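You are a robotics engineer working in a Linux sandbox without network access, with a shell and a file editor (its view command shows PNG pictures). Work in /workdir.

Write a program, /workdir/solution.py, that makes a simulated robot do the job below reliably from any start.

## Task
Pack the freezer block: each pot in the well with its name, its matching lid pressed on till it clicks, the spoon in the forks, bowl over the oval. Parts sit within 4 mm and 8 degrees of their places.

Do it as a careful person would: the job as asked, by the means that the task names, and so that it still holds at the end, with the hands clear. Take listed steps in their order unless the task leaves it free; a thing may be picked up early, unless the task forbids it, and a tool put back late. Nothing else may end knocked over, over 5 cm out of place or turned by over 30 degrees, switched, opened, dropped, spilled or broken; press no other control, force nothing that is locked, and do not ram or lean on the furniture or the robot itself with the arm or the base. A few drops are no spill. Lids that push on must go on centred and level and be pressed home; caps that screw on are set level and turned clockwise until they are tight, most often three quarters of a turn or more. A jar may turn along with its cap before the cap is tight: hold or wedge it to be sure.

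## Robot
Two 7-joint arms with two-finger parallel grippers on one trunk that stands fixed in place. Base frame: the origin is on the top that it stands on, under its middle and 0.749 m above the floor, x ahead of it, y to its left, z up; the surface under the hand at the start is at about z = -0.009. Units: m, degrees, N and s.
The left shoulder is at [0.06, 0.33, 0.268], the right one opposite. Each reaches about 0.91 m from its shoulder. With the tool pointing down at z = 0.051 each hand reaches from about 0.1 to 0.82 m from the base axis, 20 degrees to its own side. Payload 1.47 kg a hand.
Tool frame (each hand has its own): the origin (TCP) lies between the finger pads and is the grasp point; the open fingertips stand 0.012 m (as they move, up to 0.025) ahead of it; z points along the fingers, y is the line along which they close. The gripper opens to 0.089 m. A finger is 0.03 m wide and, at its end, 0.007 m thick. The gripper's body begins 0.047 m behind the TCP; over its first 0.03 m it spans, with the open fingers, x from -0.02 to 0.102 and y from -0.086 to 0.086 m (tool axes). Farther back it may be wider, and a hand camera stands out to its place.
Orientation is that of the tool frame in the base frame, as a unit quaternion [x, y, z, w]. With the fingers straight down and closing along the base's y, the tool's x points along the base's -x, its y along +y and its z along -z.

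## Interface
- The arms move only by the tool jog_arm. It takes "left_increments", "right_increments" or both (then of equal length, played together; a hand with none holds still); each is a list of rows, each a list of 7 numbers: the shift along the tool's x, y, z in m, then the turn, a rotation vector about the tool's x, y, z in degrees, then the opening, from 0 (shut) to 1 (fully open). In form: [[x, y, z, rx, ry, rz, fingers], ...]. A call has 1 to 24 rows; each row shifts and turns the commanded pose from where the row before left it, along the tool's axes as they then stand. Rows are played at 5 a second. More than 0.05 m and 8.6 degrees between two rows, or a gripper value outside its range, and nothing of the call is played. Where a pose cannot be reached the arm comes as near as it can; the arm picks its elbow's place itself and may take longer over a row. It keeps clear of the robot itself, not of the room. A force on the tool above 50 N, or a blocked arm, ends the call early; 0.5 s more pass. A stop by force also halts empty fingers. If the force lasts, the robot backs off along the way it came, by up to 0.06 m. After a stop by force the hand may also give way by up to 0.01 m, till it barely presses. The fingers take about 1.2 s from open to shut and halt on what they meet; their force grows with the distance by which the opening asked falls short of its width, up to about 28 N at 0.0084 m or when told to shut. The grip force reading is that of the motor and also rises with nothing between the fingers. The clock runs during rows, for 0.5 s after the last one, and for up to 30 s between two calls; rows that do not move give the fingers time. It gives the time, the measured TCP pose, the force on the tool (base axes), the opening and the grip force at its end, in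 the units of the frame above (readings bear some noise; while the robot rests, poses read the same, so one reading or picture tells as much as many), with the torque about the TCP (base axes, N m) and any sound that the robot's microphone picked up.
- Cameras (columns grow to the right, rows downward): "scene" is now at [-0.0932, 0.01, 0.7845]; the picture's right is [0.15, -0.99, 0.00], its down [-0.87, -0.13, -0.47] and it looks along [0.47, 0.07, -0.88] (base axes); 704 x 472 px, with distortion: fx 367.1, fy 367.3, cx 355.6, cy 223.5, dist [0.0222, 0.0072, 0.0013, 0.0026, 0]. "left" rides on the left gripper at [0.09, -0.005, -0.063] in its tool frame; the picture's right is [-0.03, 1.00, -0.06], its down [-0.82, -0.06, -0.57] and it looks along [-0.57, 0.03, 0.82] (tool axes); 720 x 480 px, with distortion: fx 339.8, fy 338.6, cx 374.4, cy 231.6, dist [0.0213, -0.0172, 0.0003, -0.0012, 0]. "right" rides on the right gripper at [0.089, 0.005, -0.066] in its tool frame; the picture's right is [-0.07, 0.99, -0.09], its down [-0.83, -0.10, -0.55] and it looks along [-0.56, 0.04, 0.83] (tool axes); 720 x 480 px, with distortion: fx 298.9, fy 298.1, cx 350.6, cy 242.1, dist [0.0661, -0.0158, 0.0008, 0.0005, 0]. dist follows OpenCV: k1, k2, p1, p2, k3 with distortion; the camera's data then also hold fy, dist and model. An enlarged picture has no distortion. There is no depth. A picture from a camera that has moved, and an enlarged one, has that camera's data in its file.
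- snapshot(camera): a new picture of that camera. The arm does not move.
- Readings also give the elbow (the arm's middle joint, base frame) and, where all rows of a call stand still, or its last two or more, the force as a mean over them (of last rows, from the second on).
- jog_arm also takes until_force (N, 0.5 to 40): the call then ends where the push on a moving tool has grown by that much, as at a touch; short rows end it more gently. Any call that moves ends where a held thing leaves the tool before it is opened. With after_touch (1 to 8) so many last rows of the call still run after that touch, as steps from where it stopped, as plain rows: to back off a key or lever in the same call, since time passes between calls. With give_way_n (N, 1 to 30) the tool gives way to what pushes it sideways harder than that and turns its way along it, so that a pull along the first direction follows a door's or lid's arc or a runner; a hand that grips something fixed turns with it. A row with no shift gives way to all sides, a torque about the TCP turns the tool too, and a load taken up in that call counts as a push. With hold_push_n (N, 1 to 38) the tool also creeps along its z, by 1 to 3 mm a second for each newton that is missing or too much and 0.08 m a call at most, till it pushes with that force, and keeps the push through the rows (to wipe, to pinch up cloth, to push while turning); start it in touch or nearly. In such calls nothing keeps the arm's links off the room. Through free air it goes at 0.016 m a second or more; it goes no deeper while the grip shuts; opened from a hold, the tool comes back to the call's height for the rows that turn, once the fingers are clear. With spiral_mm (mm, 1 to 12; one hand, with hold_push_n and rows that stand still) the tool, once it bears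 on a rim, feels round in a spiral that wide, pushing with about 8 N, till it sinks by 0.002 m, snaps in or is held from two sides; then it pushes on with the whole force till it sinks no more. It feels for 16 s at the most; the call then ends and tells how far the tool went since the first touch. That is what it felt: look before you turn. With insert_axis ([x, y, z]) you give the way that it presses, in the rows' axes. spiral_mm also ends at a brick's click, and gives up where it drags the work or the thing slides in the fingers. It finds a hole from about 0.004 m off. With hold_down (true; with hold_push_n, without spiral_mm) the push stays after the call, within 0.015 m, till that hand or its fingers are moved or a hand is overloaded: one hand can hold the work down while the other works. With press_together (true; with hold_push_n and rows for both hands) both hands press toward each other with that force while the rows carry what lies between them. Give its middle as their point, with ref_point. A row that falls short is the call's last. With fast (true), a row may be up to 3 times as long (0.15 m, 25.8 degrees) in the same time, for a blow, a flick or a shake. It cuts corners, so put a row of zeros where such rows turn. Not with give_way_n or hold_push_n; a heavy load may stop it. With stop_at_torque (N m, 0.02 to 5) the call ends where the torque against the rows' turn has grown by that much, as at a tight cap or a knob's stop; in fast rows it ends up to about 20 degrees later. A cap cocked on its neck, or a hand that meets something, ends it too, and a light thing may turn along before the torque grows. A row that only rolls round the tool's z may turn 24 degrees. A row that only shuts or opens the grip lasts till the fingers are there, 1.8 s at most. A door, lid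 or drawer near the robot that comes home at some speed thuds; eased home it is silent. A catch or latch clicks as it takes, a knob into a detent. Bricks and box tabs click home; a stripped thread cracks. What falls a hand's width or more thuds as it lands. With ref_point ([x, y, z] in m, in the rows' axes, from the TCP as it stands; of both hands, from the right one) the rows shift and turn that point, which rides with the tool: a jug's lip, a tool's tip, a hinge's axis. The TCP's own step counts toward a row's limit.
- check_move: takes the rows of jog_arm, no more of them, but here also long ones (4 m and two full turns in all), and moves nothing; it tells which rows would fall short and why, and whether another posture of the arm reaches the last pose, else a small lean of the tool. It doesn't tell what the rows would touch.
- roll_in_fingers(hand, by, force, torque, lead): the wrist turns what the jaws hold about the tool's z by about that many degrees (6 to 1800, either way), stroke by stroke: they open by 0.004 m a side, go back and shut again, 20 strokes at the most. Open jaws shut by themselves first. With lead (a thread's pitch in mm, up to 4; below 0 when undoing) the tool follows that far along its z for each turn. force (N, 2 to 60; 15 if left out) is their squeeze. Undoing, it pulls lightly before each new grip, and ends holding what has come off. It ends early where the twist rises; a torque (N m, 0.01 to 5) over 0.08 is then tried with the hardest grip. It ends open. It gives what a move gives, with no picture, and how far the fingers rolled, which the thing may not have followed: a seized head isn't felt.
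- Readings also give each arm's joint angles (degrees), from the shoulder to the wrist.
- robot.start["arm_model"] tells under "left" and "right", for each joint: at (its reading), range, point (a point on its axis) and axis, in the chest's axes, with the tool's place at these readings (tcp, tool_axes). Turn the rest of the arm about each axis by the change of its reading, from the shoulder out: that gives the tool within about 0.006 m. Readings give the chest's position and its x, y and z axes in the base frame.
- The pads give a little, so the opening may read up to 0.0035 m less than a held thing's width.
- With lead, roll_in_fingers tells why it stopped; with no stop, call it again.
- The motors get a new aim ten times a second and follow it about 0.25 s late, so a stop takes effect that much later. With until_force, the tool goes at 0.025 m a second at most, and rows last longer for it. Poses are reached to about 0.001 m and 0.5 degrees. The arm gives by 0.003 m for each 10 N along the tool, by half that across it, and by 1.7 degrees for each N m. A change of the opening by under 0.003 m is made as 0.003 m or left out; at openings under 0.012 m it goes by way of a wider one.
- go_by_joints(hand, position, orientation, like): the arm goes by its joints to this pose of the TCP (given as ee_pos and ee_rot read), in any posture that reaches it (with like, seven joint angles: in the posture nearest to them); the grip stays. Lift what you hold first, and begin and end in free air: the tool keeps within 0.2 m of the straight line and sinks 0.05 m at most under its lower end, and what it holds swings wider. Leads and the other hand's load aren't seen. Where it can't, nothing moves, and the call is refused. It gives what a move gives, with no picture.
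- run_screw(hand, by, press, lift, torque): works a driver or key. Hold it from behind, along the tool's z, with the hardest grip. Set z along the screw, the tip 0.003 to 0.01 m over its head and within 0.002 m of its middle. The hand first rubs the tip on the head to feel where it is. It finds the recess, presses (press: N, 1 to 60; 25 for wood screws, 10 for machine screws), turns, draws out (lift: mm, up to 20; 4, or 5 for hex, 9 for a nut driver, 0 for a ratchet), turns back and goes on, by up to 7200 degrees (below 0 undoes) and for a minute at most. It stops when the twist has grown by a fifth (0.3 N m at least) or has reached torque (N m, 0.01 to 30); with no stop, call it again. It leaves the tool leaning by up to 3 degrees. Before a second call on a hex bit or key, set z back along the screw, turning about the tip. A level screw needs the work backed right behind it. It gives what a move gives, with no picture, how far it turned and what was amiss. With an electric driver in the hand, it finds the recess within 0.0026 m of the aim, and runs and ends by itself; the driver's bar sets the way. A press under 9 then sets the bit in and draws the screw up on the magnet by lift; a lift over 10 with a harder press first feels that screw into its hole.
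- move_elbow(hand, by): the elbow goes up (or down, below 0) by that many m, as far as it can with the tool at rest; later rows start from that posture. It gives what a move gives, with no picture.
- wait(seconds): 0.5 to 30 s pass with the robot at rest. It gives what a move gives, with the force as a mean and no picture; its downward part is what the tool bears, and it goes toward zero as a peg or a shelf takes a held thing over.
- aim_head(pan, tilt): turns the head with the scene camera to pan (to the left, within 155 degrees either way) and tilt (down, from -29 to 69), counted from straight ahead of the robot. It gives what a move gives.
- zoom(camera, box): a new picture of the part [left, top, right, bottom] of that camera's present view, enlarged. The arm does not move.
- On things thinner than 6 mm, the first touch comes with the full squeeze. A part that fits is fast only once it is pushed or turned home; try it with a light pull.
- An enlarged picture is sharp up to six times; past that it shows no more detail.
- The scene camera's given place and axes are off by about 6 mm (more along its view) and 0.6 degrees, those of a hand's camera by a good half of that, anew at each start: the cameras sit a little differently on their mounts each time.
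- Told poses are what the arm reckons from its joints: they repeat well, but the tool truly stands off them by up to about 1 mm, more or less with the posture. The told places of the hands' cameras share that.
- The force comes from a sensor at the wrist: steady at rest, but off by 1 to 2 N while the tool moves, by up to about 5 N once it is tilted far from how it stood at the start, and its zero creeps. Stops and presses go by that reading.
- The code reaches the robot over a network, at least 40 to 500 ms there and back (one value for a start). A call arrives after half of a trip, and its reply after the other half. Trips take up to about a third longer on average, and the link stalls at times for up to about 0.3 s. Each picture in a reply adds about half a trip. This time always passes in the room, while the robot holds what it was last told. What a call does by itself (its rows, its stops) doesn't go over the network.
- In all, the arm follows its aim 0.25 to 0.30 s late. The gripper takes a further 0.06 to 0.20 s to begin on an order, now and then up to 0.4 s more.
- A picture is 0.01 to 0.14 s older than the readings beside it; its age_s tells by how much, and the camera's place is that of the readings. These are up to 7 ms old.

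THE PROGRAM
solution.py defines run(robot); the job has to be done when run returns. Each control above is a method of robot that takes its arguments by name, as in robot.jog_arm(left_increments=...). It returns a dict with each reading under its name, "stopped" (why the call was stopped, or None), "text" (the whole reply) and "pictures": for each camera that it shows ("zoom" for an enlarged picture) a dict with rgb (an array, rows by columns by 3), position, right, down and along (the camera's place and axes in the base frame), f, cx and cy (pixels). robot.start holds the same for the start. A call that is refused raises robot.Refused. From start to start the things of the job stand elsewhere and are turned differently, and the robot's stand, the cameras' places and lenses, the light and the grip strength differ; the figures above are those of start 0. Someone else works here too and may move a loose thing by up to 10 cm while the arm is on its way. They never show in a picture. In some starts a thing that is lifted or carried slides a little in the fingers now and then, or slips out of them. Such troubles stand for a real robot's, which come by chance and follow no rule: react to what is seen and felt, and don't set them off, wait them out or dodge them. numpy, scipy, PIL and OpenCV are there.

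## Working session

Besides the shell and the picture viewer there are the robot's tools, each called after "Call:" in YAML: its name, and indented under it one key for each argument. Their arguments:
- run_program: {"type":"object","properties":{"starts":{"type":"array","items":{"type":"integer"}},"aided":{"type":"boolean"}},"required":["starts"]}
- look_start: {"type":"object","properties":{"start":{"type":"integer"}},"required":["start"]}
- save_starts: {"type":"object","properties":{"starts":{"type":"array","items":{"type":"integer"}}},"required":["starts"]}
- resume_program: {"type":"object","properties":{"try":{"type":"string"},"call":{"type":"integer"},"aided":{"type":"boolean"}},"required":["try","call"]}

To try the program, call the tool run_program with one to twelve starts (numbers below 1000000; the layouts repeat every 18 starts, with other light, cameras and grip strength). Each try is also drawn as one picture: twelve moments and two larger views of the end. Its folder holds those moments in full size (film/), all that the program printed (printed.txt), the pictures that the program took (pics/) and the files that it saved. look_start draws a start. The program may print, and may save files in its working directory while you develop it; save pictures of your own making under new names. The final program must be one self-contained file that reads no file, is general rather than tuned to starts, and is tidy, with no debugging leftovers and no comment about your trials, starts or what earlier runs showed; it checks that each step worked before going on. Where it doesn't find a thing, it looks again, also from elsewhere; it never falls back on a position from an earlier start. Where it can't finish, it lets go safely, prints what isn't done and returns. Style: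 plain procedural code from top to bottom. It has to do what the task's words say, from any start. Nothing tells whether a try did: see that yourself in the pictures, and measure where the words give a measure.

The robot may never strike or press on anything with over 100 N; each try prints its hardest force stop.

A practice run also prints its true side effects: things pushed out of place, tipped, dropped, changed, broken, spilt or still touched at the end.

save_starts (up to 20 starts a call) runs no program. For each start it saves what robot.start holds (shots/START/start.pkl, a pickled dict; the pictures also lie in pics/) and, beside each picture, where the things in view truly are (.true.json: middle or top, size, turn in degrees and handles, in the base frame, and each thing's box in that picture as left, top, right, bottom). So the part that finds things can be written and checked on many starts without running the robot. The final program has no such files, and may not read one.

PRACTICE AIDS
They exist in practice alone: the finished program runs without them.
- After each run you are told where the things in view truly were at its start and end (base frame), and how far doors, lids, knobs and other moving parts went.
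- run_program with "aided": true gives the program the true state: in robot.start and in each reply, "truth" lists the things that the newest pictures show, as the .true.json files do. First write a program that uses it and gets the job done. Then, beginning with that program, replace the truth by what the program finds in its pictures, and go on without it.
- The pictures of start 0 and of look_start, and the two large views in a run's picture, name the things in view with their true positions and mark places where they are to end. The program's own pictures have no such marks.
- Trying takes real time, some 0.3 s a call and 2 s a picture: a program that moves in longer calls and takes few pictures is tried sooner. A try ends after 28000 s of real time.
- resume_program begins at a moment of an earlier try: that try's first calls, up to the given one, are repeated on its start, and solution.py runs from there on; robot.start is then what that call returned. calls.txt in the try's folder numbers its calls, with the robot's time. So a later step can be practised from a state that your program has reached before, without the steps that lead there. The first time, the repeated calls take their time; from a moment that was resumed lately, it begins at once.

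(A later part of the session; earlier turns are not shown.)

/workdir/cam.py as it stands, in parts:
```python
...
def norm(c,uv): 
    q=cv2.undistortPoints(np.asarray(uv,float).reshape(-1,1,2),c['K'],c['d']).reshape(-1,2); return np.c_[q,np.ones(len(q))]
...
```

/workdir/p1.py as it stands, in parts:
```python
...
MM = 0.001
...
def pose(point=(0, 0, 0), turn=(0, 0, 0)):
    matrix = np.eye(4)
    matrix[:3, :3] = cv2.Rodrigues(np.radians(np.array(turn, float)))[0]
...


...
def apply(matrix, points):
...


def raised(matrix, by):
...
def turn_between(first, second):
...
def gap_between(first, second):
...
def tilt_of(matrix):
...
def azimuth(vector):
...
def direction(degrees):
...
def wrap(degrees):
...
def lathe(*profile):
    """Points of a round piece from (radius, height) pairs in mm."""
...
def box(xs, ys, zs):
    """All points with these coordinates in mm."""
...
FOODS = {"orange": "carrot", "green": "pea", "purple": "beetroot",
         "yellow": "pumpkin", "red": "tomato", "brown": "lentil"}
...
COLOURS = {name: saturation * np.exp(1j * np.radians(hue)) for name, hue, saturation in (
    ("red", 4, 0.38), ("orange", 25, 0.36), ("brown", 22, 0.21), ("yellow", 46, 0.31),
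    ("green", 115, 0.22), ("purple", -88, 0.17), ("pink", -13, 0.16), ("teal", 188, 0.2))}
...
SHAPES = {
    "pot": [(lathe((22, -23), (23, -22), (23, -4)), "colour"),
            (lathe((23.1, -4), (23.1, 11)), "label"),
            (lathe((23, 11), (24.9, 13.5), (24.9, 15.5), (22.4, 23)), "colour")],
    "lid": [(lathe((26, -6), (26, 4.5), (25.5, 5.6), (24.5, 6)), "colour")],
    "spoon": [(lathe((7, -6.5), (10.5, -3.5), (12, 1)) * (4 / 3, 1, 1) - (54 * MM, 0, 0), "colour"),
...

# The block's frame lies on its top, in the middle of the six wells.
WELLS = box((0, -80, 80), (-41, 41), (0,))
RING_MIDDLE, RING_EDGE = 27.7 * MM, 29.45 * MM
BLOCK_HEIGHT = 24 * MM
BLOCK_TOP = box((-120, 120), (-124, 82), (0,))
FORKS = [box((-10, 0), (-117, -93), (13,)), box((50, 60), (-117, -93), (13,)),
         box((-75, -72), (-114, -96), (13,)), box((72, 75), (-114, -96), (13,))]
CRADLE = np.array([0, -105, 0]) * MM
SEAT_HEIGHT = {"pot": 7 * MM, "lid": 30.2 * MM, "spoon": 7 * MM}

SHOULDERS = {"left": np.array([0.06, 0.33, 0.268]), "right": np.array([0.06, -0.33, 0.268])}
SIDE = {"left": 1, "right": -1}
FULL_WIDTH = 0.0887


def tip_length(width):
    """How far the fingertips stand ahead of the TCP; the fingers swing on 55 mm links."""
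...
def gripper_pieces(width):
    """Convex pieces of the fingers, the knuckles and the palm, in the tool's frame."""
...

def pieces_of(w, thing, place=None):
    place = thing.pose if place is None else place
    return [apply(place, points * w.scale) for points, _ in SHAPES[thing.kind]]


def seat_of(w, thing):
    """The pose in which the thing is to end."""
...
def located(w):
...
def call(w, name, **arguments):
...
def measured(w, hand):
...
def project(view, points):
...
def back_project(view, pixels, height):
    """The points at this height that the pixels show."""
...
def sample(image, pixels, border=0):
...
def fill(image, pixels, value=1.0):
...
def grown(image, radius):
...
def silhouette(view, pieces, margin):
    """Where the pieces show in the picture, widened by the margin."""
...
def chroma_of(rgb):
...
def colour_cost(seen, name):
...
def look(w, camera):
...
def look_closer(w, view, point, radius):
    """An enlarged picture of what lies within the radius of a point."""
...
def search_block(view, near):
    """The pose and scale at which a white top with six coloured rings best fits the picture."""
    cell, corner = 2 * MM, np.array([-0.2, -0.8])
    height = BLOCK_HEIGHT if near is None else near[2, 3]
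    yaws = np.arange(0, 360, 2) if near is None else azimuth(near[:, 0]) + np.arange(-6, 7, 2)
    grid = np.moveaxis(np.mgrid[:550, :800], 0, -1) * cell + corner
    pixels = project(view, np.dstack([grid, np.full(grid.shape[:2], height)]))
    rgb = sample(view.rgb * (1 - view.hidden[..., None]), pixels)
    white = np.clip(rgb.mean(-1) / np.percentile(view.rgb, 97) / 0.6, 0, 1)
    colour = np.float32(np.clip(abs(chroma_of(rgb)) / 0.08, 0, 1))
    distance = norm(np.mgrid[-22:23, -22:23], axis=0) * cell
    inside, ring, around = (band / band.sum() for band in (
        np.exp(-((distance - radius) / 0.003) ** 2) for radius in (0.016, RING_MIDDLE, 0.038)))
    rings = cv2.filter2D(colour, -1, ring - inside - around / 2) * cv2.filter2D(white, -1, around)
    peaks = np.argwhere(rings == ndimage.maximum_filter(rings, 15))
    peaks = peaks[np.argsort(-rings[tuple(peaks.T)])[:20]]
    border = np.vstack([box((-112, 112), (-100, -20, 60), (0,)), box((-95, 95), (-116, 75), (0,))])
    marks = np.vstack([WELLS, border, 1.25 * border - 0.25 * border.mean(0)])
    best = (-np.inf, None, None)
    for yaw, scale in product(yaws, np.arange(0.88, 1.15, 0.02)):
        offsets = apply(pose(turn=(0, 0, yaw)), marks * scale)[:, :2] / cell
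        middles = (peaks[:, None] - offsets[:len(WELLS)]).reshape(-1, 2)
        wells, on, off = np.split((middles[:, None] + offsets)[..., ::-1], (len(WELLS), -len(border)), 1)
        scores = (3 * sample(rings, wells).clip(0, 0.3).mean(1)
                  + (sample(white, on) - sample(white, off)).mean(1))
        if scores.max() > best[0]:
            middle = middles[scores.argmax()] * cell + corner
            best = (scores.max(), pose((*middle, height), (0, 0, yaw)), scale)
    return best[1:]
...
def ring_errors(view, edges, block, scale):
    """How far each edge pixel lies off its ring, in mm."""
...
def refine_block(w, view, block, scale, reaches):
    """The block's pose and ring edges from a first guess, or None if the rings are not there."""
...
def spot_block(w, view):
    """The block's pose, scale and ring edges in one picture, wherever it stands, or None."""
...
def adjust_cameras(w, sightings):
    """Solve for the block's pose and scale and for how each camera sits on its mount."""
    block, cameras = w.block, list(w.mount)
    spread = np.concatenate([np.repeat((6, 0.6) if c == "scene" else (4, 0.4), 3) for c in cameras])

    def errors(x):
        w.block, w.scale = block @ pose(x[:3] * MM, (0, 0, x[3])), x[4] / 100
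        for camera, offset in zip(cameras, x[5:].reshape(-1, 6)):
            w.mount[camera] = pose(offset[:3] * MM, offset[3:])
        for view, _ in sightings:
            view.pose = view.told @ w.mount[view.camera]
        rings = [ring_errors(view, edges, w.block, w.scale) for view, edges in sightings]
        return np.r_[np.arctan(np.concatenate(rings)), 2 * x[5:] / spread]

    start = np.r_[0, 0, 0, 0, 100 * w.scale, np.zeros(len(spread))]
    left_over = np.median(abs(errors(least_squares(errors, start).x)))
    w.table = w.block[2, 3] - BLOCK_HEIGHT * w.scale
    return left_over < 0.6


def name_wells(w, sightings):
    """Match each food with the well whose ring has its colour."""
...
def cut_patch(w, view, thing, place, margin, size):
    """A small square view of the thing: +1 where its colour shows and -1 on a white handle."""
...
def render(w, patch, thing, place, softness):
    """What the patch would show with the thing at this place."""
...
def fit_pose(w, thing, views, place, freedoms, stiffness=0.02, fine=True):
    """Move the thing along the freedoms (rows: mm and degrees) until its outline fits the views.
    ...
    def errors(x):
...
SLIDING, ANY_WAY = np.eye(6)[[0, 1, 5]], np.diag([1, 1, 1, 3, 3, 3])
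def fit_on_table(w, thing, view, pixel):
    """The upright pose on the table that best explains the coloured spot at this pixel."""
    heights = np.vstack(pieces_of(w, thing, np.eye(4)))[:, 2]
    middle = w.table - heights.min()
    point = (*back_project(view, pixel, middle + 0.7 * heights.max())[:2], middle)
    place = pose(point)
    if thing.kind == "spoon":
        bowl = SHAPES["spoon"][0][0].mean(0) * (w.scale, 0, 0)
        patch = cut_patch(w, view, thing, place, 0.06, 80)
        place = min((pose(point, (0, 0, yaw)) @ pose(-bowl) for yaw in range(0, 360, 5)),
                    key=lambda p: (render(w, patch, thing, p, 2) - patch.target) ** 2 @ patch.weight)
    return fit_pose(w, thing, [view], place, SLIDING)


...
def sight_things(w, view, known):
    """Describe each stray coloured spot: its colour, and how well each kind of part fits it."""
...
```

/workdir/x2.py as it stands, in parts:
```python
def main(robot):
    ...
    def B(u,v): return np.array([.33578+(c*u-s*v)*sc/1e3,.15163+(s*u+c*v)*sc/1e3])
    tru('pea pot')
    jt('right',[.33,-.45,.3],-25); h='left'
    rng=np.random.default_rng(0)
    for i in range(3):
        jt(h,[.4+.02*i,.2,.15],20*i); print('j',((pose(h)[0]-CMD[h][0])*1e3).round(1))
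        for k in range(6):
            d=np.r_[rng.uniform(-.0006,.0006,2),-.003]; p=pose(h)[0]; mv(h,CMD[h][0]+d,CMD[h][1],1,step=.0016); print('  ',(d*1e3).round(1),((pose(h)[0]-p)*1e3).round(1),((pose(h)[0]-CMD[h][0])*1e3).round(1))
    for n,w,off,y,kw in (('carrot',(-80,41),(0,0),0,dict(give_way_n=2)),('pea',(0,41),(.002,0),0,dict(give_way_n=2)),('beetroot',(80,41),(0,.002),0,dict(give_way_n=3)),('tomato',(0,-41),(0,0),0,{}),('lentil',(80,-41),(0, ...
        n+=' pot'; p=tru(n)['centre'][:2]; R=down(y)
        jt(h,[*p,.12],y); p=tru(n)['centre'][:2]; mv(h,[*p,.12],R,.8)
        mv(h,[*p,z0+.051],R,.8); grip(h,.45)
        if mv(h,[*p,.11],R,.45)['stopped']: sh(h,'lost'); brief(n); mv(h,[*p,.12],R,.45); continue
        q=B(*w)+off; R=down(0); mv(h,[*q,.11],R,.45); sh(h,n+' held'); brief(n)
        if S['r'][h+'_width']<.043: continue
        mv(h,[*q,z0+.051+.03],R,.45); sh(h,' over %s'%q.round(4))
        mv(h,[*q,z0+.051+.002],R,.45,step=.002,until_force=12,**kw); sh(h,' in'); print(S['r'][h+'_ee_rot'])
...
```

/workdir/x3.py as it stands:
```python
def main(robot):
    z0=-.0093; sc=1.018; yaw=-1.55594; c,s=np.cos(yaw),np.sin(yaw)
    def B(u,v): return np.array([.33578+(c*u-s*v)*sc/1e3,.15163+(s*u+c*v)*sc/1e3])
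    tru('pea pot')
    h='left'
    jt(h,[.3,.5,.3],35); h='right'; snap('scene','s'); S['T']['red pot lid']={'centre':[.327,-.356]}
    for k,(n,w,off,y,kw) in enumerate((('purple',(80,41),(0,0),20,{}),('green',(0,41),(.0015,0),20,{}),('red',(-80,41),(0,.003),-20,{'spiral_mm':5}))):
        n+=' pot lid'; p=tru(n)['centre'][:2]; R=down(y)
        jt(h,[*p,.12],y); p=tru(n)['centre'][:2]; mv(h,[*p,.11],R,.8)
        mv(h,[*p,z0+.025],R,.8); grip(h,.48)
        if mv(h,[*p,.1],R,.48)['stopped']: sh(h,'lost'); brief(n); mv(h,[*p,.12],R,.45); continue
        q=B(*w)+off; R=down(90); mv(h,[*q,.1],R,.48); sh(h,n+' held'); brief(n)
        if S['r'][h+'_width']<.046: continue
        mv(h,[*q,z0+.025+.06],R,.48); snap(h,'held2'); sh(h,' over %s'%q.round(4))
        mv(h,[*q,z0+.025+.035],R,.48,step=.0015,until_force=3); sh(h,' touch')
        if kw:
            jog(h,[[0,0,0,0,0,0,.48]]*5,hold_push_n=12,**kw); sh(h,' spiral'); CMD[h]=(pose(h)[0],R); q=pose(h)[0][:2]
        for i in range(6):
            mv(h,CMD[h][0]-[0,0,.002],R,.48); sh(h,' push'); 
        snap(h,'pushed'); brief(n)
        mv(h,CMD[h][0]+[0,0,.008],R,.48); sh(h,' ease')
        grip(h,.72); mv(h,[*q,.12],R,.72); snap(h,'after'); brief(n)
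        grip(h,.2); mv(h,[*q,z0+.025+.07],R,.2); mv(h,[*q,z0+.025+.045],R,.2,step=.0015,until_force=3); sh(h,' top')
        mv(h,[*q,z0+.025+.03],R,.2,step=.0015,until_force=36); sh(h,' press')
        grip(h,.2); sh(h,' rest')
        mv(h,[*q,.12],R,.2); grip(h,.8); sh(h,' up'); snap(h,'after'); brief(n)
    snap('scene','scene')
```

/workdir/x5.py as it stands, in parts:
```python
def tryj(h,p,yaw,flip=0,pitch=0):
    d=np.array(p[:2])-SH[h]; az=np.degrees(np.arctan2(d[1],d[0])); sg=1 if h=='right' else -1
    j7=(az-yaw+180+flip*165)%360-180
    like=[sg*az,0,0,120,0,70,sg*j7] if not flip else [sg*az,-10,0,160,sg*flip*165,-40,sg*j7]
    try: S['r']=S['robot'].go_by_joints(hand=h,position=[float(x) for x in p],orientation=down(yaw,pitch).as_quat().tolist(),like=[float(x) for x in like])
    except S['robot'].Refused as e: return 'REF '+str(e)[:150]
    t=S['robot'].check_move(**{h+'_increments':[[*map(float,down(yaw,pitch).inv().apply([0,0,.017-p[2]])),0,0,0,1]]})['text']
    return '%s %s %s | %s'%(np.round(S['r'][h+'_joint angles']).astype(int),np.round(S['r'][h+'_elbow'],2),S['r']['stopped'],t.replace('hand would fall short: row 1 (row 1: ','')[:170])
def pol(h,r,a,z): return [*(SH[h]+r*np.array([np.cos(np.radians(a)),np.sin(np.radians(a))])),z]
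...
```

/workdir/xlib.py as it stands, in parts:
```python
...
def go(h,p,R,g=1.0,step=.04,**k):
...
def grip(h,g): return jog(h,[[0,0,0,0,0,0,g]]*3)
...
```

```bash
cd /workdir
cat > p2.py <<'E'


def shows(w, view, thing):
    """Whether the thing's colour is seen where the thing is believed to be."""
    chroma = chroma_of(view.rgb[silhouette(view, pieces_of(w, thing), 0) > view.hidden])
    return np.sum(abs(chroma - thing.tint) < 0.6 * abs(thing.tint)) > 0.12 * len(chroma)


def note_bare_table(w, view):
    """Add to the map of where the table is known to go on, free of anything large."""
    pixels = project(view, map_points(w.table))
    visible = sample(view.hidden, pixels, 1) == 0
    if not (visible & w.bare).any():
        return
    brightness = cv2.GaussianBlur(sample(view.rgb.max(-1), pixels), (0, 0), 3)
    level = np.median(brightness[visible & w.bare])
    alike = np.uint8(visible & (brightness > 0.4 * level) & (brightness < 1.8 * level))
    regions = ndimage.label(grown(1 - grown(1 - alike, 8), 8) | w.bare)[0]
    joined = np.uint8(np.isin(regions, np.unique(regions[w.bare])))
    w.bare = grown(1 - grown(joined, 22), 22) == 0


def survey(w, views):
    """Go through the views until each missing part is matched with a stray coloured spot.

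    A part that has left its place and is clearly seen elsewhere is given its new place too.
    """
    sightings, matches, wanted = [], [], None
    for view in views:
        if wanted is None:
            wanted = [thing for thing in w.things if thing is not w.held
                      and (thing.pose is None or not shows(w, view, thing))]
        clear = [seen for seen in sightings if seen.misfit < CLEAR_FIT]
        fresh = sight_things(w, view, located(w) + w.clutter + clear)
        ranked, sightings = sorted(sightings + fresh, key=lambda seen: seen.misfit), []
        for seen in ranked:
            if all(gap_between(seen.pose, other.pose) > 0.04 for other in sightings):
                sightings.append(seen)
        costs = np.full((len(wanted), len(sightings)), 40.0)
        for (row, thing), (column, seen) in product(enumerate(wanted), enumerate(sightings)):
            misfit = seen.fits.get(thing.kind, (None, np.inf))[1]
            if misfit < (np.inf if thing.pose is None else CLEAR_FIT):
                costs[row, column] = min(40, colour_cost(seen.tint, thing.colour)
                                         + 30 * np.tanh(2 * misfit) + 15 * (thing.pose is not None))
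        matches = [(wanted[row], sightings[column]) for row, column
                   in zip(*linear_sum_assignment(costs)) if costs[row, column] < 40]
        settled = [thing for thing, seen in matches if thing.pose is None
                   and (thing.tumbled or seen.fits[thing.kind][1] < CLEAR_FIT)]
        if len(settled) + len(located(w)) == len(w.things):
            break
    for thing, seen in matches:
        thing.pose, misfit = seen.fits[thing.kind]
        thing.tumbled, thing.packed = thing.tumbled or misfit > CLEAR_FIT, False
        thing.tint = thing.tint if thing.tumbled else seen.tint


def follow_block(w, view):
    """Update the block's pose, and with it that of the packed parts; False if it is not seen."""
    found = refine_block(w, view, w.block, w.scale, (4, 2, 1.5))
    if found is None:
        found = spot_block(w, view)
        found = found and refine_block(w, view, found[0], w.scale, (3, 2, 1.5))
    if found is None or abs(found[0][2, 3] - w.block[2, 3]) > 0.01:
        return False
    block = found[0]
    block[:3, 3] = back_project(view, project(view, block[:3, 3]), w.block[2, 3])
    for thing in located(w):
        if thing.packed:
            thing.pose = block @ inv(w.block) @ thing.pose
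    w.block = block
    return True


# ------------------------------------------------------------------------------------ moving

def polar_of(hand, tool):
    """A tool pose as its arm sees it: the wrist's bearing and distance, height, twist and tilt."""
    wrist = apply(tool, WRIST) - SHOULDERS[hand]
    heading = azimuth(tool[:, 1]) + 90
    tilt = turn_between(tool_pose((0, 0, 0), heading), tool)
    return np.r_[azimuth(wrist), norm(wrist[:2]), tool[2, 3], wrap(heading - azimuth(wrist)), tilt]


def from_polar(hand, bearing, distance, height, twist, *tilt):
    tool = tool_pose((0, 0, height), bearing + twist) @ pose(turn=tilt)
    tool[:2, 3] = (SHOULDERS[hand] - apply(tool, WRIST))[:2] + distance * direction(bearing)
    return tool


def blend(first, second, share):
    between = first @ pose(turn=share * turn_between(first, second))
    between[:3, 3] += share * (second - first)[:3, 3]
    return between


def rows_through(w, hand, poses):
    rows = [[*(inv(first) @ second)[:3, 3], *turn_between(first, second), w.opening[hand]]
            for first, second in zip(poses, poses[1:])]
    return {hand + "_increments": np.round(rows, 7).tolist()}


def in_reach(w, hand, *paths):
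    poses = [w.aim[hand]]
    for path in paths:
        picks = np.linspace(0, len(path) - 1, min(len(path), ROWS // len(paths)))
        poses += [path[round(index)] for index in picks]
    try:
        return "fall short" not in call(w, "check_move", **rows_through(w, hand, poses))["text"]
    except w.robot.Refused:
        return False


def move(w, hand, goals, step=0.048, **options):
    """Move in straight lines through the goals; True if the hand got there without a stop."""
    poses = [w.aim[hand]]
    for goal in goals:
        start = poses[-1]
        count = int(max(gap_between(start, goal) / step, norm(turn_between(start, goal)) / 8.5)) + 1
        poses += [blend(start, goal, (index + 1) / count) for index in range(count)]
    for first in range(0, len(poses) - 1, ROWS - 1):
        part = poses[first:first + ROWS]
        reply = call(w, "jog_arm", **rows_through(w, hand, part + part[-1:]), **options)
        off = gap_between(part[-1], measured(w, hand))
        trusted = off < 1.2 * MM and not reply["stopped"] and "give_way_n" not in options
        w.aim[hand] = blend(part[-1], measured(w, hand), 0.3 if trusted else 1)
        if reply["stopped"] or off > 0.012:
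            return False
    return True


def set_fingers(w, hand, width):
    opening = float(np.clip(width / FULL_WIDTH, 0, 1))
    if opening != w.opening[hand]:
        w.opening[hand] = opening
        move(w, hand, [w.aim[hand]])


def rise(w, hand, height):
    """Go straight up until the TCP is at least this high above the table."""
    missing = w.table + height - w.aim[hand][2, 3]
    return missing < 3 * MM or move(w, hand, [raised(w.aim[hand], missing)], step=0.025)


def swing(w, hand, goal):
    """The way to the goal round the shoulder, above the table and clear of the head's stand."""
    ends = np.array([polar_of(hand, tool) for tool in (w.aim[hand], goal)])
    ends[:, 2] = np.maximum(ends[:, 2], w.table + HOVER)
    bearing, distance, height, twist, *tilt = ends[1] - ends[0]
    length = norm([np.radians(bearing) * ends[:, 1].max(), distance, height])
    path = np.linspace(*ends, int(max(length / 0.04, norm([bearing + twist, *tilt]) / 8)) + 2)
    room = np.interp(-SIDE[hand] * path[:, 0], (78, 95, 115, 135), (0.8, 0.205, 0.205, 0.3))
    path[:, 1] = np.minimum(path[:, 1], room)
    return [from_polar(hand, *values) for values in path] + [goal]


def lookout(hand, bearing=20):
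    """A high pose, out of the other arm's way, from which the hand's camera overlooks the table."""
    return from_polar(hand, SIDE[hand] * bearing, 0.22, 0.6, 0, 0, 22, 0)


def park(w, hand):
    if gap_between(w.aim[hand], lookout(hand)) > 0.02:
        move(w, hand, swing(w, hand, lookout(hand)))


def travel(w, hand, goal):
    """Park the other arm and bring this hand to the goal, if it can be reached."""
    park(w, OTHER[hand])
    path = swing(w, hand, goal)
    return in_reach(w, hand, path) and move(w, hand, path)


def overviews(w):
    """Pictures of the whole table from ever more places."""
    for hand in SHOULDERS:
        park(w, hand)
    for camera, bearing in [("scene", None), *product(SHOULDERS, [20]), *product(SHOULDERS, [-65, 70])]:
        if camera == "scene" or travel(w, camera, lookout(camera, bearing)):
            view = look(w, camera)
            note_bare_table(w, view)
            yield view


# ---------------------------------------------------------------------------------- planning

def ramp(value, easy, limit):
    """A cost that is 0 up to `easy`, 1 at `limit` and infinite beyond it."""
    share = max(0, (value - easy) / (limit - easy))
    return share ** 2 if share <= 1 else np.inf


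def strain(hand, tool):
    """How awkward a tool pose is for the arm."""
    bearing, distance, _, twist, *tilt = polar_of(hand, tool)
    from_other = norm((apply(tool, WRIST) - SHOULDERS[OTHER[hand]])[:2])
    return (3 * ramp(distance, 0.32, 0.198) + 3 * ramp(distance, 0.58, 0.69)
            + 2 * ramp(from_other, 0.25, 0.19) + 2 * ramp(abs(twist), 0, 162)
            + 2 * ramp(-SIDE[hand] * bearing * (distance > 0.3), 75, 90) + ramp(abs(bearing), 90, 165)
            + ramp(tool[:2, 2] @ direction(bearing), 0.5, 0.8) + norm(tilt) / 15)


def surface_points(pieces):
    """Points spread over convex pieces."""
    shares = np.linspace(0, 1, 9)[:, None, None, None]
    points = [(piece[::1 + len(piece) // 40, None] * shares + piece * (1 - shares)).reshape(-1, 3)
              for piece in pieces]
    points = np.vstack([*pieces, *points])
    return points[np.unique(np.round(points / 0.009), axis=0, return_index=True)[1]]


def hand_points(width, play):
    """Points of the whole hand, with the fingers at this width and opened by the play."""
    fingers = [np.vstack(pair) for pair in zip(gripper_pieces(width), gripper_pieces(width + play))]
    return np.vstack([*fingers, surface_points(fingers + HAND_BODY)])


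def height_maps(w, without):
    """Heights of all that stands on the table, with ever wider margins round it."""
    solids = ROBOT_FEET + [apply(w.block, points * w.scale) for points in [BLOCK_TOP] + FORKS]
    solids += [points for thing in located(w) if thing is not without for points in pieces_of(w, thing)]
    maps = [np.full(MAP_SIZE, w.table, np.float32)]
    for points in sorted(solids, key=lambda points: points[:, 2].max()):
        fill(maps[0], np.transpose(cells_of(points)[::-1]), points[:, 2].max())
    for radius in (1, 2, 2, 4):
        maps.append(grown(maps[-1], radius))
    return np.array(maps[1:])


def overlap(maps, points):
    """How far the points would have to be raised to clear each map."""
    return (maps[(..., *cells_of(points))] - points[:, 2]).max(-1)


def pose_cost(w, maps, body, hand, tool):
    """The arm's strain, plus a cost for a hand that is near things or over unknown ground."""
    cost = strain(hand, tool)
    if cost < np.inf:
        points = apply(tool, body)
        cost += np.where(overlap(maps, points) > 0, (np.inf, 5, 2, 0.7), 0).sum()
        cost += 6 * np.sqrt(1 - w.bare[cells_of(points)].mean())
    return cost


def best_few(options, count):
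    """The cheapest of these (cost, tool pose, ...) that differ from each other."""
    chosen = []
    for option in sorted(options, key=lambda option: option[0]):
        if option[0] == np.inf or len(chosen) == count:
            break
        if all(norm(turn_between(option[1], other[1])) > 35 or gap_between(option[1], other[1]) > 0.06
               for other in chosen):
            chosen.append(option)
    return chosen


def grasps_of(w, thing, lean):
    """Tool poses that close across the thing's axis on its grip point."""
    axis = thing.pose[:3, 0 if thing.kind == "spoon" else 2]
    headings = range(0, 360, 10) if norm(axis[:2]) < 0.12 else azimuth(axis) + np.array([0, 180])
    width, point = GRIP_WIDTH[thing.kind] * w.scale, GRIP_POINT[thing.kind] * w.scale
    sideways = 0 if thing.kind == "pot" else np.clip(0.4 * lean, -10, 10) * MM
    floor = np.vstack(pieces_of(w, thing))[:, 2].min() + 2 * MM
    for heading in headings:
        tool = tool_pose(apply(thing.pose, point), heading, lean)
        tool = tool @ pose((sideways, 0, 9 * MM - tip_length(width)))
        yield raised(tool, max(0, floor - apply(tool, gripper_pieces(width)[0])[:, 2].min()))


def free_spot(w, maps, hand, thing):
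    """A place on the table, near the thing and the block, to set the thing down for a new grip."""
    points = map_points(w.table)
    room = ndimage.distance_transform_edt(w.bare & (maps[0] < w.table + MM)) * CELL
    seat = seat_of(w, thing)
    cost = 30 * np.maximum(0, 0.1 + 0.02 * thing.tumbled - room)
    cost += sum(norm(points - place[:3, 3], axis=-1) for place in (thing.pose, seat))
    placer = min(SHOULDERS, key=lambda arm: abs(norm((seat[:3, 3] - SHOULDERS[arm])[:2]) - 0.43))
    for arm in {hand, placer}:
        distance = norm((points - SHOULDERS[arm])[..., :2], axis=-1)
        from_other = norm((points - SHOULDERS[OTHER[arm]])[..., :2], axis=-1)
        cost += 30 * (np.maximum(0, abs(distance - 0.44) - 0.17) + np.maximum(0, 0.23 - from_other))
    return points[np.unravel_index(cost.argmin(), MAP_SIZE)]


def places_for(w, maps, body, hand, thing, held, spot):
    """The best few (cost, tool pose, in the seat?) at which to let go of the held thing.

    A thing that lies on another face is set down upright, or as far turned that way as the
    wrist allows.
    """
    seat, seats, stops = seat_of(w, thing), [], []
    for yaw in [0] if thing.kind == "spoon" else range(0, 360, 15):
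        tool = seat @ pose(turn=(0, 0, yaw)) @ inv(held)
        seats.append((pose_cost(w, maps, body, hand, tool) + 6 * ramp(tilt_of(tool), 170, 146), tool, True))
    axis = np.array([1, 0, 0]) if thing.kind == "spoon" else held[1, :3]
    slant = 180 - tilt_of(held)
    remaining = [0] + [sign * tilt for tilt in PART_TURNS[thing.kind] for sign in (1, -1) if tilt < slant - 20]
    for yaw, tilt in product(range(0, 360, 30), remaining):
        place = pose(spot, (0, 0, azimuth(seat[:, 0]) + yaw)) @ pose(turn=tilt * axis)
        tool = raised(place, w.table - np.vstack(pieces_of(w, thing, place))[:, 2].min()) @ inv(held)
        fall = max(0, w.table + MM - apply(tool, body)[:, 2].min())
        cost = 10 + abs(tilt) / 8 + 6 * ramp(fall, 0, 0.012) + (thing.kind == "spoon") * abs(wrap(yaw)) / 60
        stops.append((cost + pose_cost(w, maps, body, hand, raised(tool, fall)), raised(tool, fall), False))
    return best_few(seats, 3) + best_few(stops, 3)


def carry_path(w, maps, body, hand, thing, held, start, goal):
    """A low way for the loaded hand, round what stands on the table, to just above the goal."""
    coarse = 5
    points = map_points(w.table)[::coarse, ::coarse]
    heights = maps[1, ::coarse, ::coarse] - w.table
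    cost = 1 + 200 * grown(heights, 7 if thing.kind == "spoon" else 5) + 60 * grown(heights * (heights > 0.09), 10)
    cost += 10 * grown(np.float32(~w.bare[::coarse, ::coarse]), 5)
    for shoulder in SHOULDERS.values():
        cost += 3000 * np.maximum(0, 0.215 - norm((points - shoulder)[..., :2], axis=-1))
    nodes = np.arange(cost.size).reshape(cost.shape)
    moves = [(0, 1), (1, 0), (1, 1), (1, -1), (1, 2), (2, 1), (1, -2), (2, -1)]
    here = np.tile(nodes[2:-2, 2:-2].ravel(), len(moves))
    offsets = np.repeat(moves, len(here) // len(moves), axis=0)
    there = here + offsets @ (cost.shape[1], 1)
    weights = (cost.flat[here] + cost.flat[there]) * norm(offsets, axis=1)
    first, last = (norm(points - tool[:3, 3], axis=-1).argmin() for tool in (start, goal))
    graph = coo_matrix((weights, (here, there)), shape=(cost.size, cost.size))
    onward = dijkstra(graph, directed=False, indices=last, return_predecessors=True)[1]
    route = [first]
    while onward[route[-1]] >= 0:
        route.append(onward[route[-1]])
    route = np.vstack([start[:3, 3], points.reshape(-1, 3)[route[1:-1]], goal[:3, 3]])[:, :2]
    along = np.r_[0, np.cumsum(norm(np.diff(route, axis=0), axis=1))]
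    ends = polar_of(hand, start), polar_of(hand, goal)
    bearing, _, _, twist, *tilt = ends[1] - ends[0]
    load = np.vstack([body, surface_points(pieces_of(w, thing, held))])
    path = []
    for share in np.linspace(0, 1, int(max(along[-1] / 0.022, norm([bearing + twist, *tilt]) / 8)) + 2):
        path.append(from_polar(hand, *(ends[0] + share * (ends[1] - ends[0]))))
        path[-1][:3, 3] = *(np.interp(share * along[-1], along, values) for values in route.T), 0
    needed = np.array([overlap(maps[2], apply(tool, load)) for tool in path]) + CARRY_GAP
    needed = ndimage.grey_dilation(needed, structure=np.array([-0.03, -0.015, 0, 0, 0, -0.015, -0.03]))
    return [raised(tool, height) for tool, height in zip(path, needed)] if needed.max() < 0.2 else None


def plan_pick(w, thing):
    """The hand and grasp with which the thing can best be taken on its way, or None."""
    maps, body = height_maps(w, thing), hand_points(GRIP_WIDTH[thing.kind] * w.scale, PLAY)
    plans = []
    for hand in SHOULDERS:
        spot = free_spot(w, maps, hand, thing)
        for lean in LEANS:
            grasps = [(pose_cost(w, maps, body, hand, tool)
                       + sum(norm(turn_between(tool, tried)) < 25 for tried in thing.tried), tool)
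                      for tool in grasps_of(w, thing, lean)]
            for cost, grasp in best_few(grasps, 2):
                held = inv(grasp) @ thing.pose
                plans += [(cost + more, hand, grasp, held, goal)
                          for more, goal, _ in places_for(w, maps, body, hand, thing, held, spot)]
    for _, hand, grasp, held, goal in sorted(plans, key=lambda plan: plan[0])[:80]:
        path = carry_path(w, maps, body, hand, thing, held, grasp, goal)
        if path:
            park(w, OTHER[hand])
            if in_reach(w, hand, swing(w, hand, grasp), path + [goal]):
                return hand, grasp
    return None


def hover_over(w, tool):
    return raised(tool, w.table + HOVER - tool[2, 3])


def viewpoint(hand, point, twist, lean, distance):
    """A pose from which the hand's camera sees the point ahead of the fingers."""
    heading = azimuth(point - SHOULDERS[hand]) + twist
    return tool_pose(point, heading, lean) @ pose((-0.02, 0, -distance))


def views_round(w, hand, point, angles):
    """Pictures of the point from those (twist, lean, distance) that the hand can take up."""
    maps, body = height_maps(w, None), hand_points(FULL_WIDTH, 0)
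    for twist, lean, distance in angles:
        tool = viewpoint(hand, point, twist, lean, distance)
        bearing, reach, *rest = polar_of(hand, tool)
        tool = from_polar(hand, bearing, np.clip(reach, 0.24, 0.58), *rest)
        if pose_cost(w, maps, body, hand, tool) < np.inf and travel(w, hand, tool):
            set_fingers(w, hand, FULL_WIDTH)
            yield look(w, hand)


# -------------------------------------------------------------------------------- the steps

def calibrate(w):
    """Find the block and use its rings to correct all three cameras."""
    w.block, sightings = None, []
    for hand in SHOULDERS:
        park(w, hand)
    for camera in w.mount:
        view = look(w, camera)
        view = look_closer(w, view, search_block(view, None)[0][:3, 3], 0.2)
        found = spot_block(w, view)
        if found:
            w.block, w.scale, edges = found
            sightings.append((view, edges))
            break
    else:
        return False
    angles = [(-110, 0, 0.16), (-55, 25, 0.17), (0, -15, 0.2), (55, 25, 0.17), (110, 0, 0.16)]
    for hand in ("right", "left"):
        for view in views_round(w, hand, w.block[:3, 3], angles):
            found = spot_block(w, view)
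            if found:
                sightings.append((view, found[2]))
    if len(sightings) < 5 or not adjust_cameras(w, sightings):
        return False
    name_wells(w, sightings)
    on_block = apply(inv(w.block), map_points(w.table)) / w.scale - BLOCK_TOP.mean(0)
    w.bare = (abs(on_block[..., :2]) < np.ptp(BLOCK_TOP, axis=0)[:2] / 2 + 0.06).all(-1)
    return True


def inspect(w, thing):
    """Find from several sides how a thing lies that may have fallen; False if it is not there."""
    point = np.r_[thing.pose[:2, 3], w.table + 0.02]
    thing.pose, views = None, []
    for hand in sorted(SHOULDERS, key=lambda arm: abs(norm((point - SHOULDERS[arm])[:2]) - 0.42)):
        if len(views) < 3:
            views += views_round(w, hand, point, [(-115, -8, 0.16), (0, -8, 0.16), (115, -8, 0.16)])
    grid = np.moveaxis(np.mgrid[-30:31, -30:31, -4:16], 0, -1) * 4 * MM + point
    votes = np.zeros(grid.shape[:3])
    for view in views:
        others = [points for other in located(w) for points in pieces_of(w, other)]
        known = 1 - np.maximum(view.hidden, silhouette(view, others, MM))
        own = abs(chroma_of(view.rgb) - thing.tint) < 0.04 + abs(thing.tint) / 4
        pixels = project(view, grid).reshape(len(grid), -1, 2)
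        votes += sample(np.float32(own * (0.2 + 1.8 * known) - known), pixels).reshape(votes.shape)
    votes = ndimage.gaussian_filter(votes.clip(0), 1.5)
    if votes.max() < 1:
        return False
    middle = grid[np.unravel_index(votes.argmax(), votes.shape)]
    if thing.kind == "spoon":
        turns = product(range(0, 360, 15), (0, 90, 180, 270))
        guesses = [pose(middle, (0, 0, yaw)) @ pose(-BOWL * w.scale, (roll, 0, 0)) for yaw, roll in turns]
    else:
        turns = [(0, 0), (0, 180), *product(range(0, 360, 30), (30, 60, 90, 135))]
        guesses = [pose(middle, tilt * np.r_[direction(yaw), 0]) for yaw, tilt in turns]
    patches = [cut_patch(w, view, thing, pose(middle), 0.05, 64) for view in views]
    guesses.sort(key=lambda guess: sum((render(w, patch, thing, guess, 2) - patch.target) ** 2 @ patch.weight
                                       for patch in patches))
    place, misfit = min((fit_pose(w, thing, views, guess, ANY_WAY) for guess in guesses[:8]),
                        key=lambda fit: fit[1])
    if misfit > LOOSE_FIT:
        return False
    sunk = w.table - np.vstack(pieces_of(w, thing, place))[:, 2].min()
    thing.pose = raised(place, sunk if sunk > -3 * MM else 0)
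    return True


def find_again(w, thing):
    """Look for a thing that was moved or has fallen, first nearby and then all over the table."""
    if thing.pose is not None and inspect(w, thing):
        return True
    for _ in range(3):
        survey(w, overviews(w))
        if thing.pose is None:
            return False
        suspect = SimpleNamespace(kind=thing.kind, pose=thing.pose)
        if not thing.tumbled or inspect(w, thing):
            return True
        w.clutter.append(suspect)
    return False


def track(w, hand, thing):
    """Update the thing's place from the hand's picture; gives its displacement, or None."""
    freedoms = SLIDING if thing.kind == "spoon" or abs(thing.pose[2, 2]) < 0.9 else SLIDING[:2]
    place, misfit = fit_pose(w, thing, [look(w, hand)], thing.pose, freedoms)
    if misfit > LOOSE_FIT:
        thing.tumbled = True
        return None
    displacement, thing.pose = place @ inv(thing.pose), place
    return displacement


def holding(w, hand):
    return w.reading[hand + "_width"] > w.opening[hand] * FULL_WIDTH + 4 * MM


def pick(w, hand, thing, grasp):
    """Close in on the thing under the hand's camera and grip it."""
    width = GRIP_WIDTH[thing.kind] * w.scale
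    if not travel(w, hand, hover_over(w, grasp)):
        return False
    w.opening[hand] = (width + PLAY) / FULL_WIDTH
    top = np.vstack(pieces_of(w, thing))[:, 2].max()
    above = top + 0.012 - apply(grasp, gripper_pieces(width)[0])[:, 2].min()
    for height, step, options in ((above + 0.02, 0.03, {}), (0, 0.005, {"until_force": 6})):
        displacement = track(w, hand, thing)
        if displacement is None or gap_between(displacement @ grasp, grasp) > 0.008:
            return False
        grasp = displacement @ grasp
        goals = [raised(grasp, max(height, above)), raised(grasp, height)]
        if not move(w, hand, goals, step, **options):
            if gap_between(measured(w, hand), grasp) > 3 * MM:
                thing.tumbled = True
                return False
            move(w, hand, [raised(w.aim[hand], 4 * MM)])
    set_fingers(w, hand, width - SQUEEZE)
    thing.tumbled = not holding(w, hand) or abs(w.reading[hand + "_width"] - width) > 6 * MM
    return not thing.tumbled


def held_pose(w, hand, thing, held, view):
    """Where the thing sits in the fingers: it can slide between the pads and pivot about them."""
    tool, zero = measured(w, hand), np.zeros(3)
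    freedoms = [np.r_[tool[:3, 0], zero], np.r_[tool[:3, 1], zero], np.r_[tool[:3, 2], zero], np.r_[zero, tool[:3, 1]]]
    place, misfit = fit_pose(w, thing, [view], tool @ held, freedoms, stiffness=0.3)
    thing.pose = place if misfit < LOOSE_FIT else tool @ held
    return inv(tool) @ thing.pose


def insert(w, hand, thing, held):
    """Lower the held thing into its seat; True once it is felt to be all the way in."""
    seat = seat_of(w, thing)
    if thing.kind != "spoon":
        seat = seat @ pose(turn=(0, 0, azimuth((inv(seat) @ thing.pose)[:, 0])))
    goal = seat @ inv(held)
    if not move(w, hand, [raised(goal, SEAT_DEPTH[thing.kind] * w.scale + 4 * MM)], 0.01, until_force=8):
        return False
    down = (-goal[2, :3]).tolist()
    for feel_round in (False, True):
        if feel_round:
            move(w, hand, [w.aim[hand]] * 4, hold_push_n=10, spiral_mm=4, insert_axis=down)
        below = raised(w.aim[hand], goal[2, 3] - 4 * MM - w.aim[hand][2, 3])
        move(w, hand, [below], 0.002, until_force=9, give_way_n=2)
        if not holding(w, hand):
            return False
        if measured(w, hand)[2, 3] - goal[2, 3] < SEAT_SLACK[thing.kind]:
            thing.pose = seat
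            return True
    return False


def deliver(w, hand, thing):
    """Carry the held thing into its seat or, where that fails, to a free spot on the table."""
    held = inv(measured(w, hand)) @ thing.pose
    held = held_pose(w, hand, thing, held, look(w, hand))
    survey(w, [look(w, "scene")])
    body = hand_points(GRIP_WIDTH[thing.kind] * w.scale, PLAY)
    for attempt in range(5):
        maps = height_maps(w, thing)
        places = places_for(w, maps, body, hand, thing, held, free_spot(w, maps, hand, thing))
        for _, goal, in_seat in sorted(places, key=lambda place: place[0]):
            path = carry_path(w, maps, body, hand, thing, held, w.aim[hand], goal)
            if path and (attempt < 3 or not in_seat) and in_reach(w, hand, path + [goal]):
                break
        else:
            break
        arrived = move(w, hand, path, 0.03)
        thing.pose = measured(w, hand) @ held
        if not holding(w, hand):
            break
        view, planned = look(w, hand), seat_of(w, thing)
        held = held_pose(w, hand, thing, held, view)
        if arrived and not in_seat:
            move(w, hand, [raised(goal, -0.01)], 0.003, until_force=4)
            thing.pose = measured(w, hand) @ held
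            thing.tumbled = tilt_of(thing.pose) > 8 or not holding(w, hand)
            return
        if arrived and (follow_block(w, view) or follow_block(w, look(w, "scene")) or attempt):
            if gap_between(planned, seat_of(w, thing)) < 0.01 and insert(w, hand, thing, held):
                return
        if not holding(w, hand):
            break
    thing.tumbled = True
    if holding(w, hand):
        move(w, hand, [raised(w.aim[hand], w.table - w.aim[hand][2, 3])], 0.005, until_force=4)


def let_go(w, hand, thing):
    if holding(w, hand):
        set_fingers(w, hand, w.reading[hand + "_width"] + PLAY)
    rise(w, hand, 0.12)


def touch_top(w, thing):
    """Set nearly shut fingers lightly on the middle of a lid; gives the hand, or None."""
    maps, body = height_maps(w, thing), hand_points(PRESS_WIDTH, 0)
    point = thing.pose[:3, 3] + (0, 0, LID_HALF * w.scale + tip_length(PRESS_WIDTH))
    options = [(pose_cost(w, maps, body, hand, tool) + 3 * gap_between(tool, w.aim[hand])
                + norm(turn_between(tool, w.aim[hand])) / 40, tool, hand) for hand in SHOULDERS
               for tool in (tool_pose(point, heading) for heading in range(0, 360, 15))]
    for _, tool, hand in best_few(options, 8):
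        path = [raised(tool, 0.04)]
        if gap_between(path[0], w.aim[hand]) > 0.03 or norm(turn_between(tool, w.aim[hand])) > 45:
            park(w, OTHER[hand])
            path = swing(w, hand, path[0])
        if in_reach(w, hand, path + [tool]) and move(w, hand, path):
            set_fingers(w, hand, PRESS_WIDTH)
            move(w, hand, [raised(tool, 0.01)], 0.02)
            move(w, hand, [raised(tool, -0.014)], 0.0015, until_force=3)
            return hand
    return None


def fingertip_height(w, hand):
    return measured(w, hand)[2, 3] - tip_length(w.reading[hand + "_width"])


def press_lid(w, lid):
    """Press a lid that lies level on its pot until it clicks; True if it is home."""
    hand = touch_top(w, lid)
    if hand is None:
        return False
    home = seat_of(w, lid)[2, 3] + LID_HALF * w.scale
    if -2 * MM < fingertip_height(w, hand) - home < 3.5 * MM:
        for force in (20, 38, 40):
            move(w, hand, [raised(w.aim[hand], -0.02)], 0.0015, until_force=force)
            proud = fingertip_height(w, hand) - home
            move(w, hand, [raised(w.aim[hand], 0.015)], 0.01)
            if w.clicked and proud < 1.2 * MM:
                break
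    else:
        proud = np.inf
    rise(w, hand, 0.12)
    return proud < (1.2 if w.clicked else 0.5) * MM


def is_seated(w, thing):
    offset = inv(seat_of(w, thing)) @ thing.pose
    turned = abs(azimuth(offset[:, 0])) if thing.kind == "spoon" else 0
    return norm(offset[:2, 3]) < 2.8 * MM and abs(offset[2, 3]) < 3.5 * MM and max(tilt_of(offset), turned) < 6


def looks_seated(w, thing, view):
    thing.pose, misfit = fit_pose(w, thing, [view], seat_of(w, thing), ANY_WAY, stiffness=0.5)
    return misfit < LOOSE_FIT and is_seated(w, thing)


def pack(w, thing):
    """Bring one part into its seat, finding and gripping it anew as often as that takes."""
    w.clicked = False
    for _ in range(12):
        if thing.pose is None or thing.tumbled:
            if not find_again(w, thing):
                return False
            thing.tumbled = False
        if is_seated(w, thing):
            thing.pose = seat_of(w, thing)
            if thing.kind != "lid" or press_lid(w, thing):
                return True
        plan = plan_pick(w, thing)
        if plan is None:
            return False
        hand, grasp = plan
        thing.tried.append(grasp)
        if pick(w, hand, thing, grasp):
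            w.held = thing
            deliver(w, hand, thing)
            w.held = None
        let_go(w, hand, thing)
        if thing.kind != "lid" and not thing.tumbled and is_seated(w, thing):
            thing.tumbled = not looks_seated(w, thing, look(w, hand))
    return False


def name_of(thing):
    return "spoon" if thing.kind == "spoon" else f"{FOODS[thing.colour]} {thing.kind}"


def run(robot):
    w = SimpleNamespace(robot=robot, reading=robot.start, clicked=False, held=None, clutter=[],
                        mount={camera: np.eye(4) for camera in ("scene", "left", "right")},
                        block=None, scale=1.0, table=0.0, bare=np.ones(MAP_SIZE, bool))
    w.aim = {hand: measured(w, hand) for hand in SHOULDERS}
    w.opening = dict.fromkeys(SHOULDERS, 1.0)
    w.things = [SimpleNamespace(kind=kind, colour=colour, tint=COLOURS[colour], pose=None,
                                tumbled=False, packed=False, tried=[])
                for kind, colour in [*product(("pot", "lid"), FOODS), ("spoon", "pink")]]
    if not any(calibrate(w) for _ in range(3)):
        print("Not done: the freezer block was not found, so nothing was packed.")
        return
    survey(w, overviews(w))
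    order = sorted(w.things[:-1], key=lambda thing: (thing.kind == "lid", abs(w.wells[thing.colour][0])))
    pots = {thing.colour: thing for thing in w.things if thing.kind == "pot"}
    for _ in range(3):
        for thing in order + w.things[-1:]:
            if not thing.packed and (thing.kind != "lid" or pots[thing.colour].packed):
                thing.packed = pack(w, thing)
        for hand in SHOULDERS:
            park(w, hand)
        if all(thing.packed for thing in w.things):
            break
    left = [name_of(thing) for thing in w.things if not thing.packed]
    print("Not done: " + ", ".join(left) if left else "The freezer block is packed.")
E
python3 - <<'E'
s=open('/workdir/p1.py').read()
s=s.replace('''SEAT_HEIGHT = {"pot": 7 * MM, "lid": 30.2 * MM, "spoon": 7 * MM}
''','''SEAT_HEIGHT = {"pot": 7 * MM, "lid": 30.2 * MM, "spoon": 7 * MM}
SEAT_DEPTH = {"pot": 16 * MM, "lid": 6 * MM, "spoon": 13 * MM}
SEAT_SLACK = {"pot": 3 * MM, "lid": 2.5 * MM, "spoon": 3 * MM}
''')
s=s.replace('''
# The block's frame lies''','''GRIP_WIDTH = {"pot": 50 * MM, "lid": 52 * MM, "spoon": 14 * MM}
GRIP_POINT = {"pot": np.array([0, 0, 14.5 * MM]), "lid": np.zeros(3),
              "spoon": np.array([25 * MM, 0, 0])}
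BOWL, LID_HALF = np.array([-54 * MM, 0, 0]), 6 * MM
# Tilts at which a part that is being turned over may be let go.
PART_TURNS = {"pot": (12, 25, 90), "lid": (20, 45, 85), "spoon": (30, 120)}
# Misfits up to which an outline is clearly, or just about, that of the part.
CLEAR_FIT, LOOSE_FIT = 0.25, 0.45

# The block's frame lies''')
s=s.replace('''SIDE = {"left": 1, "right": -1}
FULL_WIDTH = 0.0887
''','''SIDE, OTHER = {"left": 1, "right": -1}, {"left": "right", "right": "left"}
WRIST = np.array([0, 0, -0.247])
HAND_BODY = [box((20, 108), (-25, 25), (-47, -90)), box((-38, 38), (-55, 55), (-80, -130)),
             lathe((48, -150), (55, -247))]
# The foot, plate and pole of the head's stand, then the plate, column and plugs of each arm.
ROBOT_FEET = [lathe((56, 70)), box((-80, 78), (-30, 30), (115,)), box((-40, 15), (-18, 18), (300,))]
ROBOT_FEET += [points + shoulder * (1, 1, 0) for shoulder in SHOULDERS.values() for points in (
    box((-95, 78), (-66, 66), (5,)), lathe((65, 300)), box((-100, 0), (-35, 35), (70,)))]

FULL_WIDTH, PRESS_WIDTH, PLAY, SQUEEZE = 0.0887, 0.014, 0.012, 0.014
LEANS = (0, -10, 10, -20, 20, -27, 32, 45, 60, 70)
HOVER, CARRY_GAP = 0.16, 0.014
ROWS = 24
MAP_CORNER, MAP_SIZE, CELL = np.array([-0.3, -0.9]), (620, 900), 2 * MM
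''')
s=s.replace('''def pieces_of(w''','''def map_points(height):
    """The middles of the cells of a map of the table, at this height."""
    flat = np.moveaxis(np.indices(MAP_SIZE), 0, -1) * CELL + MAP_CORNER
    return np.dstack([flat, np.full(MAP_SIZE, height)])


def cells_of(points):
    cells = np.rint((points[:, :2] - MAP_CORNER) / CELL).astype(int)
    return tuple(np.clip(cells, 0, np.subtract(MAP_SIZE, 1)).T)


def pieces_of(w''',1)
s=s.replace('''    cell, corner = 2 * MM, np.array([-0.2, -0.8])
''','')
s=s.replace('''    grid = np.moveaxis(np.mgrid[:550, :800], 0, -1) * cell + corner
    pixels = project(view, np.dstack([grid, np.full(grid.shape[:2], height)]))
    rgb = sample(view.rgb * (1 - view.hidden[..., None]), pixels)''','''    rgb = sample(view.rgb * (1 - view.hidden[..., None]), project(view, map_points(height)))''')
s=s.replace("axis=0) * cell","axis=0) * CELL").replace("[:, :2] / cell","[:, :2] / CELL").replace("* cell + corner","* CELL + MAP_CORNER")
s=s.replace('''        bowl = SHAPES["spoon"][0][0].mean(0) * (w.scale, 0, 0)
''','').replace("pose(-bowl)","pose(-BOWL * w.scale)")
s=s.replace('''    left_over = np.median(abs(errors(least_squares(errors, start).x)))
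    w.table = w.block[2, 3] - BLOCK_HEIGHT * w.scale
    return left_over < 0.6''','''    errors(least_squares(errors, start).x)
    w.table = w.block[2, 3] - BLOCK_HEIGHT * w.scale
    return all(np.median(abs(ring_errors(*seen, w.block, w.scale))) < 1.2 for seen in sightings)''')
open('/workdir/p1.py','w').write(s)
E
cat shots/0/pics/000_scene.true.json | head -c 1500
```

```text
{"time_s": 0.0, "things": [{"name": "freezer block", "centre": [0.314, 0.151, 0.01], "size": [0.244, 0.209, 0.038], "yaw": -89.0, "tilt": 0, "foot_top_z": [-0.009, 0.028], "box": [261, 179, 376, 271]}, {"name": "carrot pot", "centre": [0.552, 0.25, 0.014], "size": [0.051, 0.051, 0.047], "yaw": -111.0, "tilt": 0, "foot_top_z": [-0.009, 0.037], "box": [291, 128, 311, 152]}, {"name": "pea pot", "centre": [0.47, 0.12, 0.014], "size": [0.051, 0.051, 0.047], "yaw": -115.0, "tilt": 0, "foot_top_z": [-0.009, 0.037], "box": [335, 157, 355, 182]}, {"name": "beetroot pot", "centre": [0.423, 0.397, 0.014], "size": [0.051, 0.051, 0.047], "yaw": 172.0, "tilt": 0, "foot_top_z": [-0.009, 0.037], "box": [223, 158, 246, 183]}, {"name": "pumpkin pot", "centre": [0.085, 0.18, 0.014], "size": [0.051, 0.051, 0.047], "yaw": 24.0, "tilt": 0, "foot_top_z": [-0.009, 0.037], "box": [274, 299, 300, 327]}, {"name": "tomato pot", "centre": [0.284, 0.523, 0.014], "size": [0.051, 0.051, 0.047], "yaw": 6.0, "tilt": 0, "foot_top_z": [-0.009, 0.037], "box": [152, 199, 180, 224]}, {"name": "lentil pot", "centre": [0.606, 0.313, 0.014], "size": [0.051, 0.051, 0.047], "yaw": 15.0, "tilt": 0, "foot_top_z": [-0.009, 0.037], "box": [274, 110, 294, 134]}, {"name": "weaning spoon", "centre": [0.262, -0.243, -0.002], "size": [0.142, 0.024, 0.014], "yaw": 0.0, "tilt": 0, "foot_top_z": [-0.009, 0.005], "box": [484, 237, 496, 296]}, {"name":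 "orange pot lid", "centre": [0.112, 0.005, -0.003], "size": [0.053, 0.053, 0.012]
```

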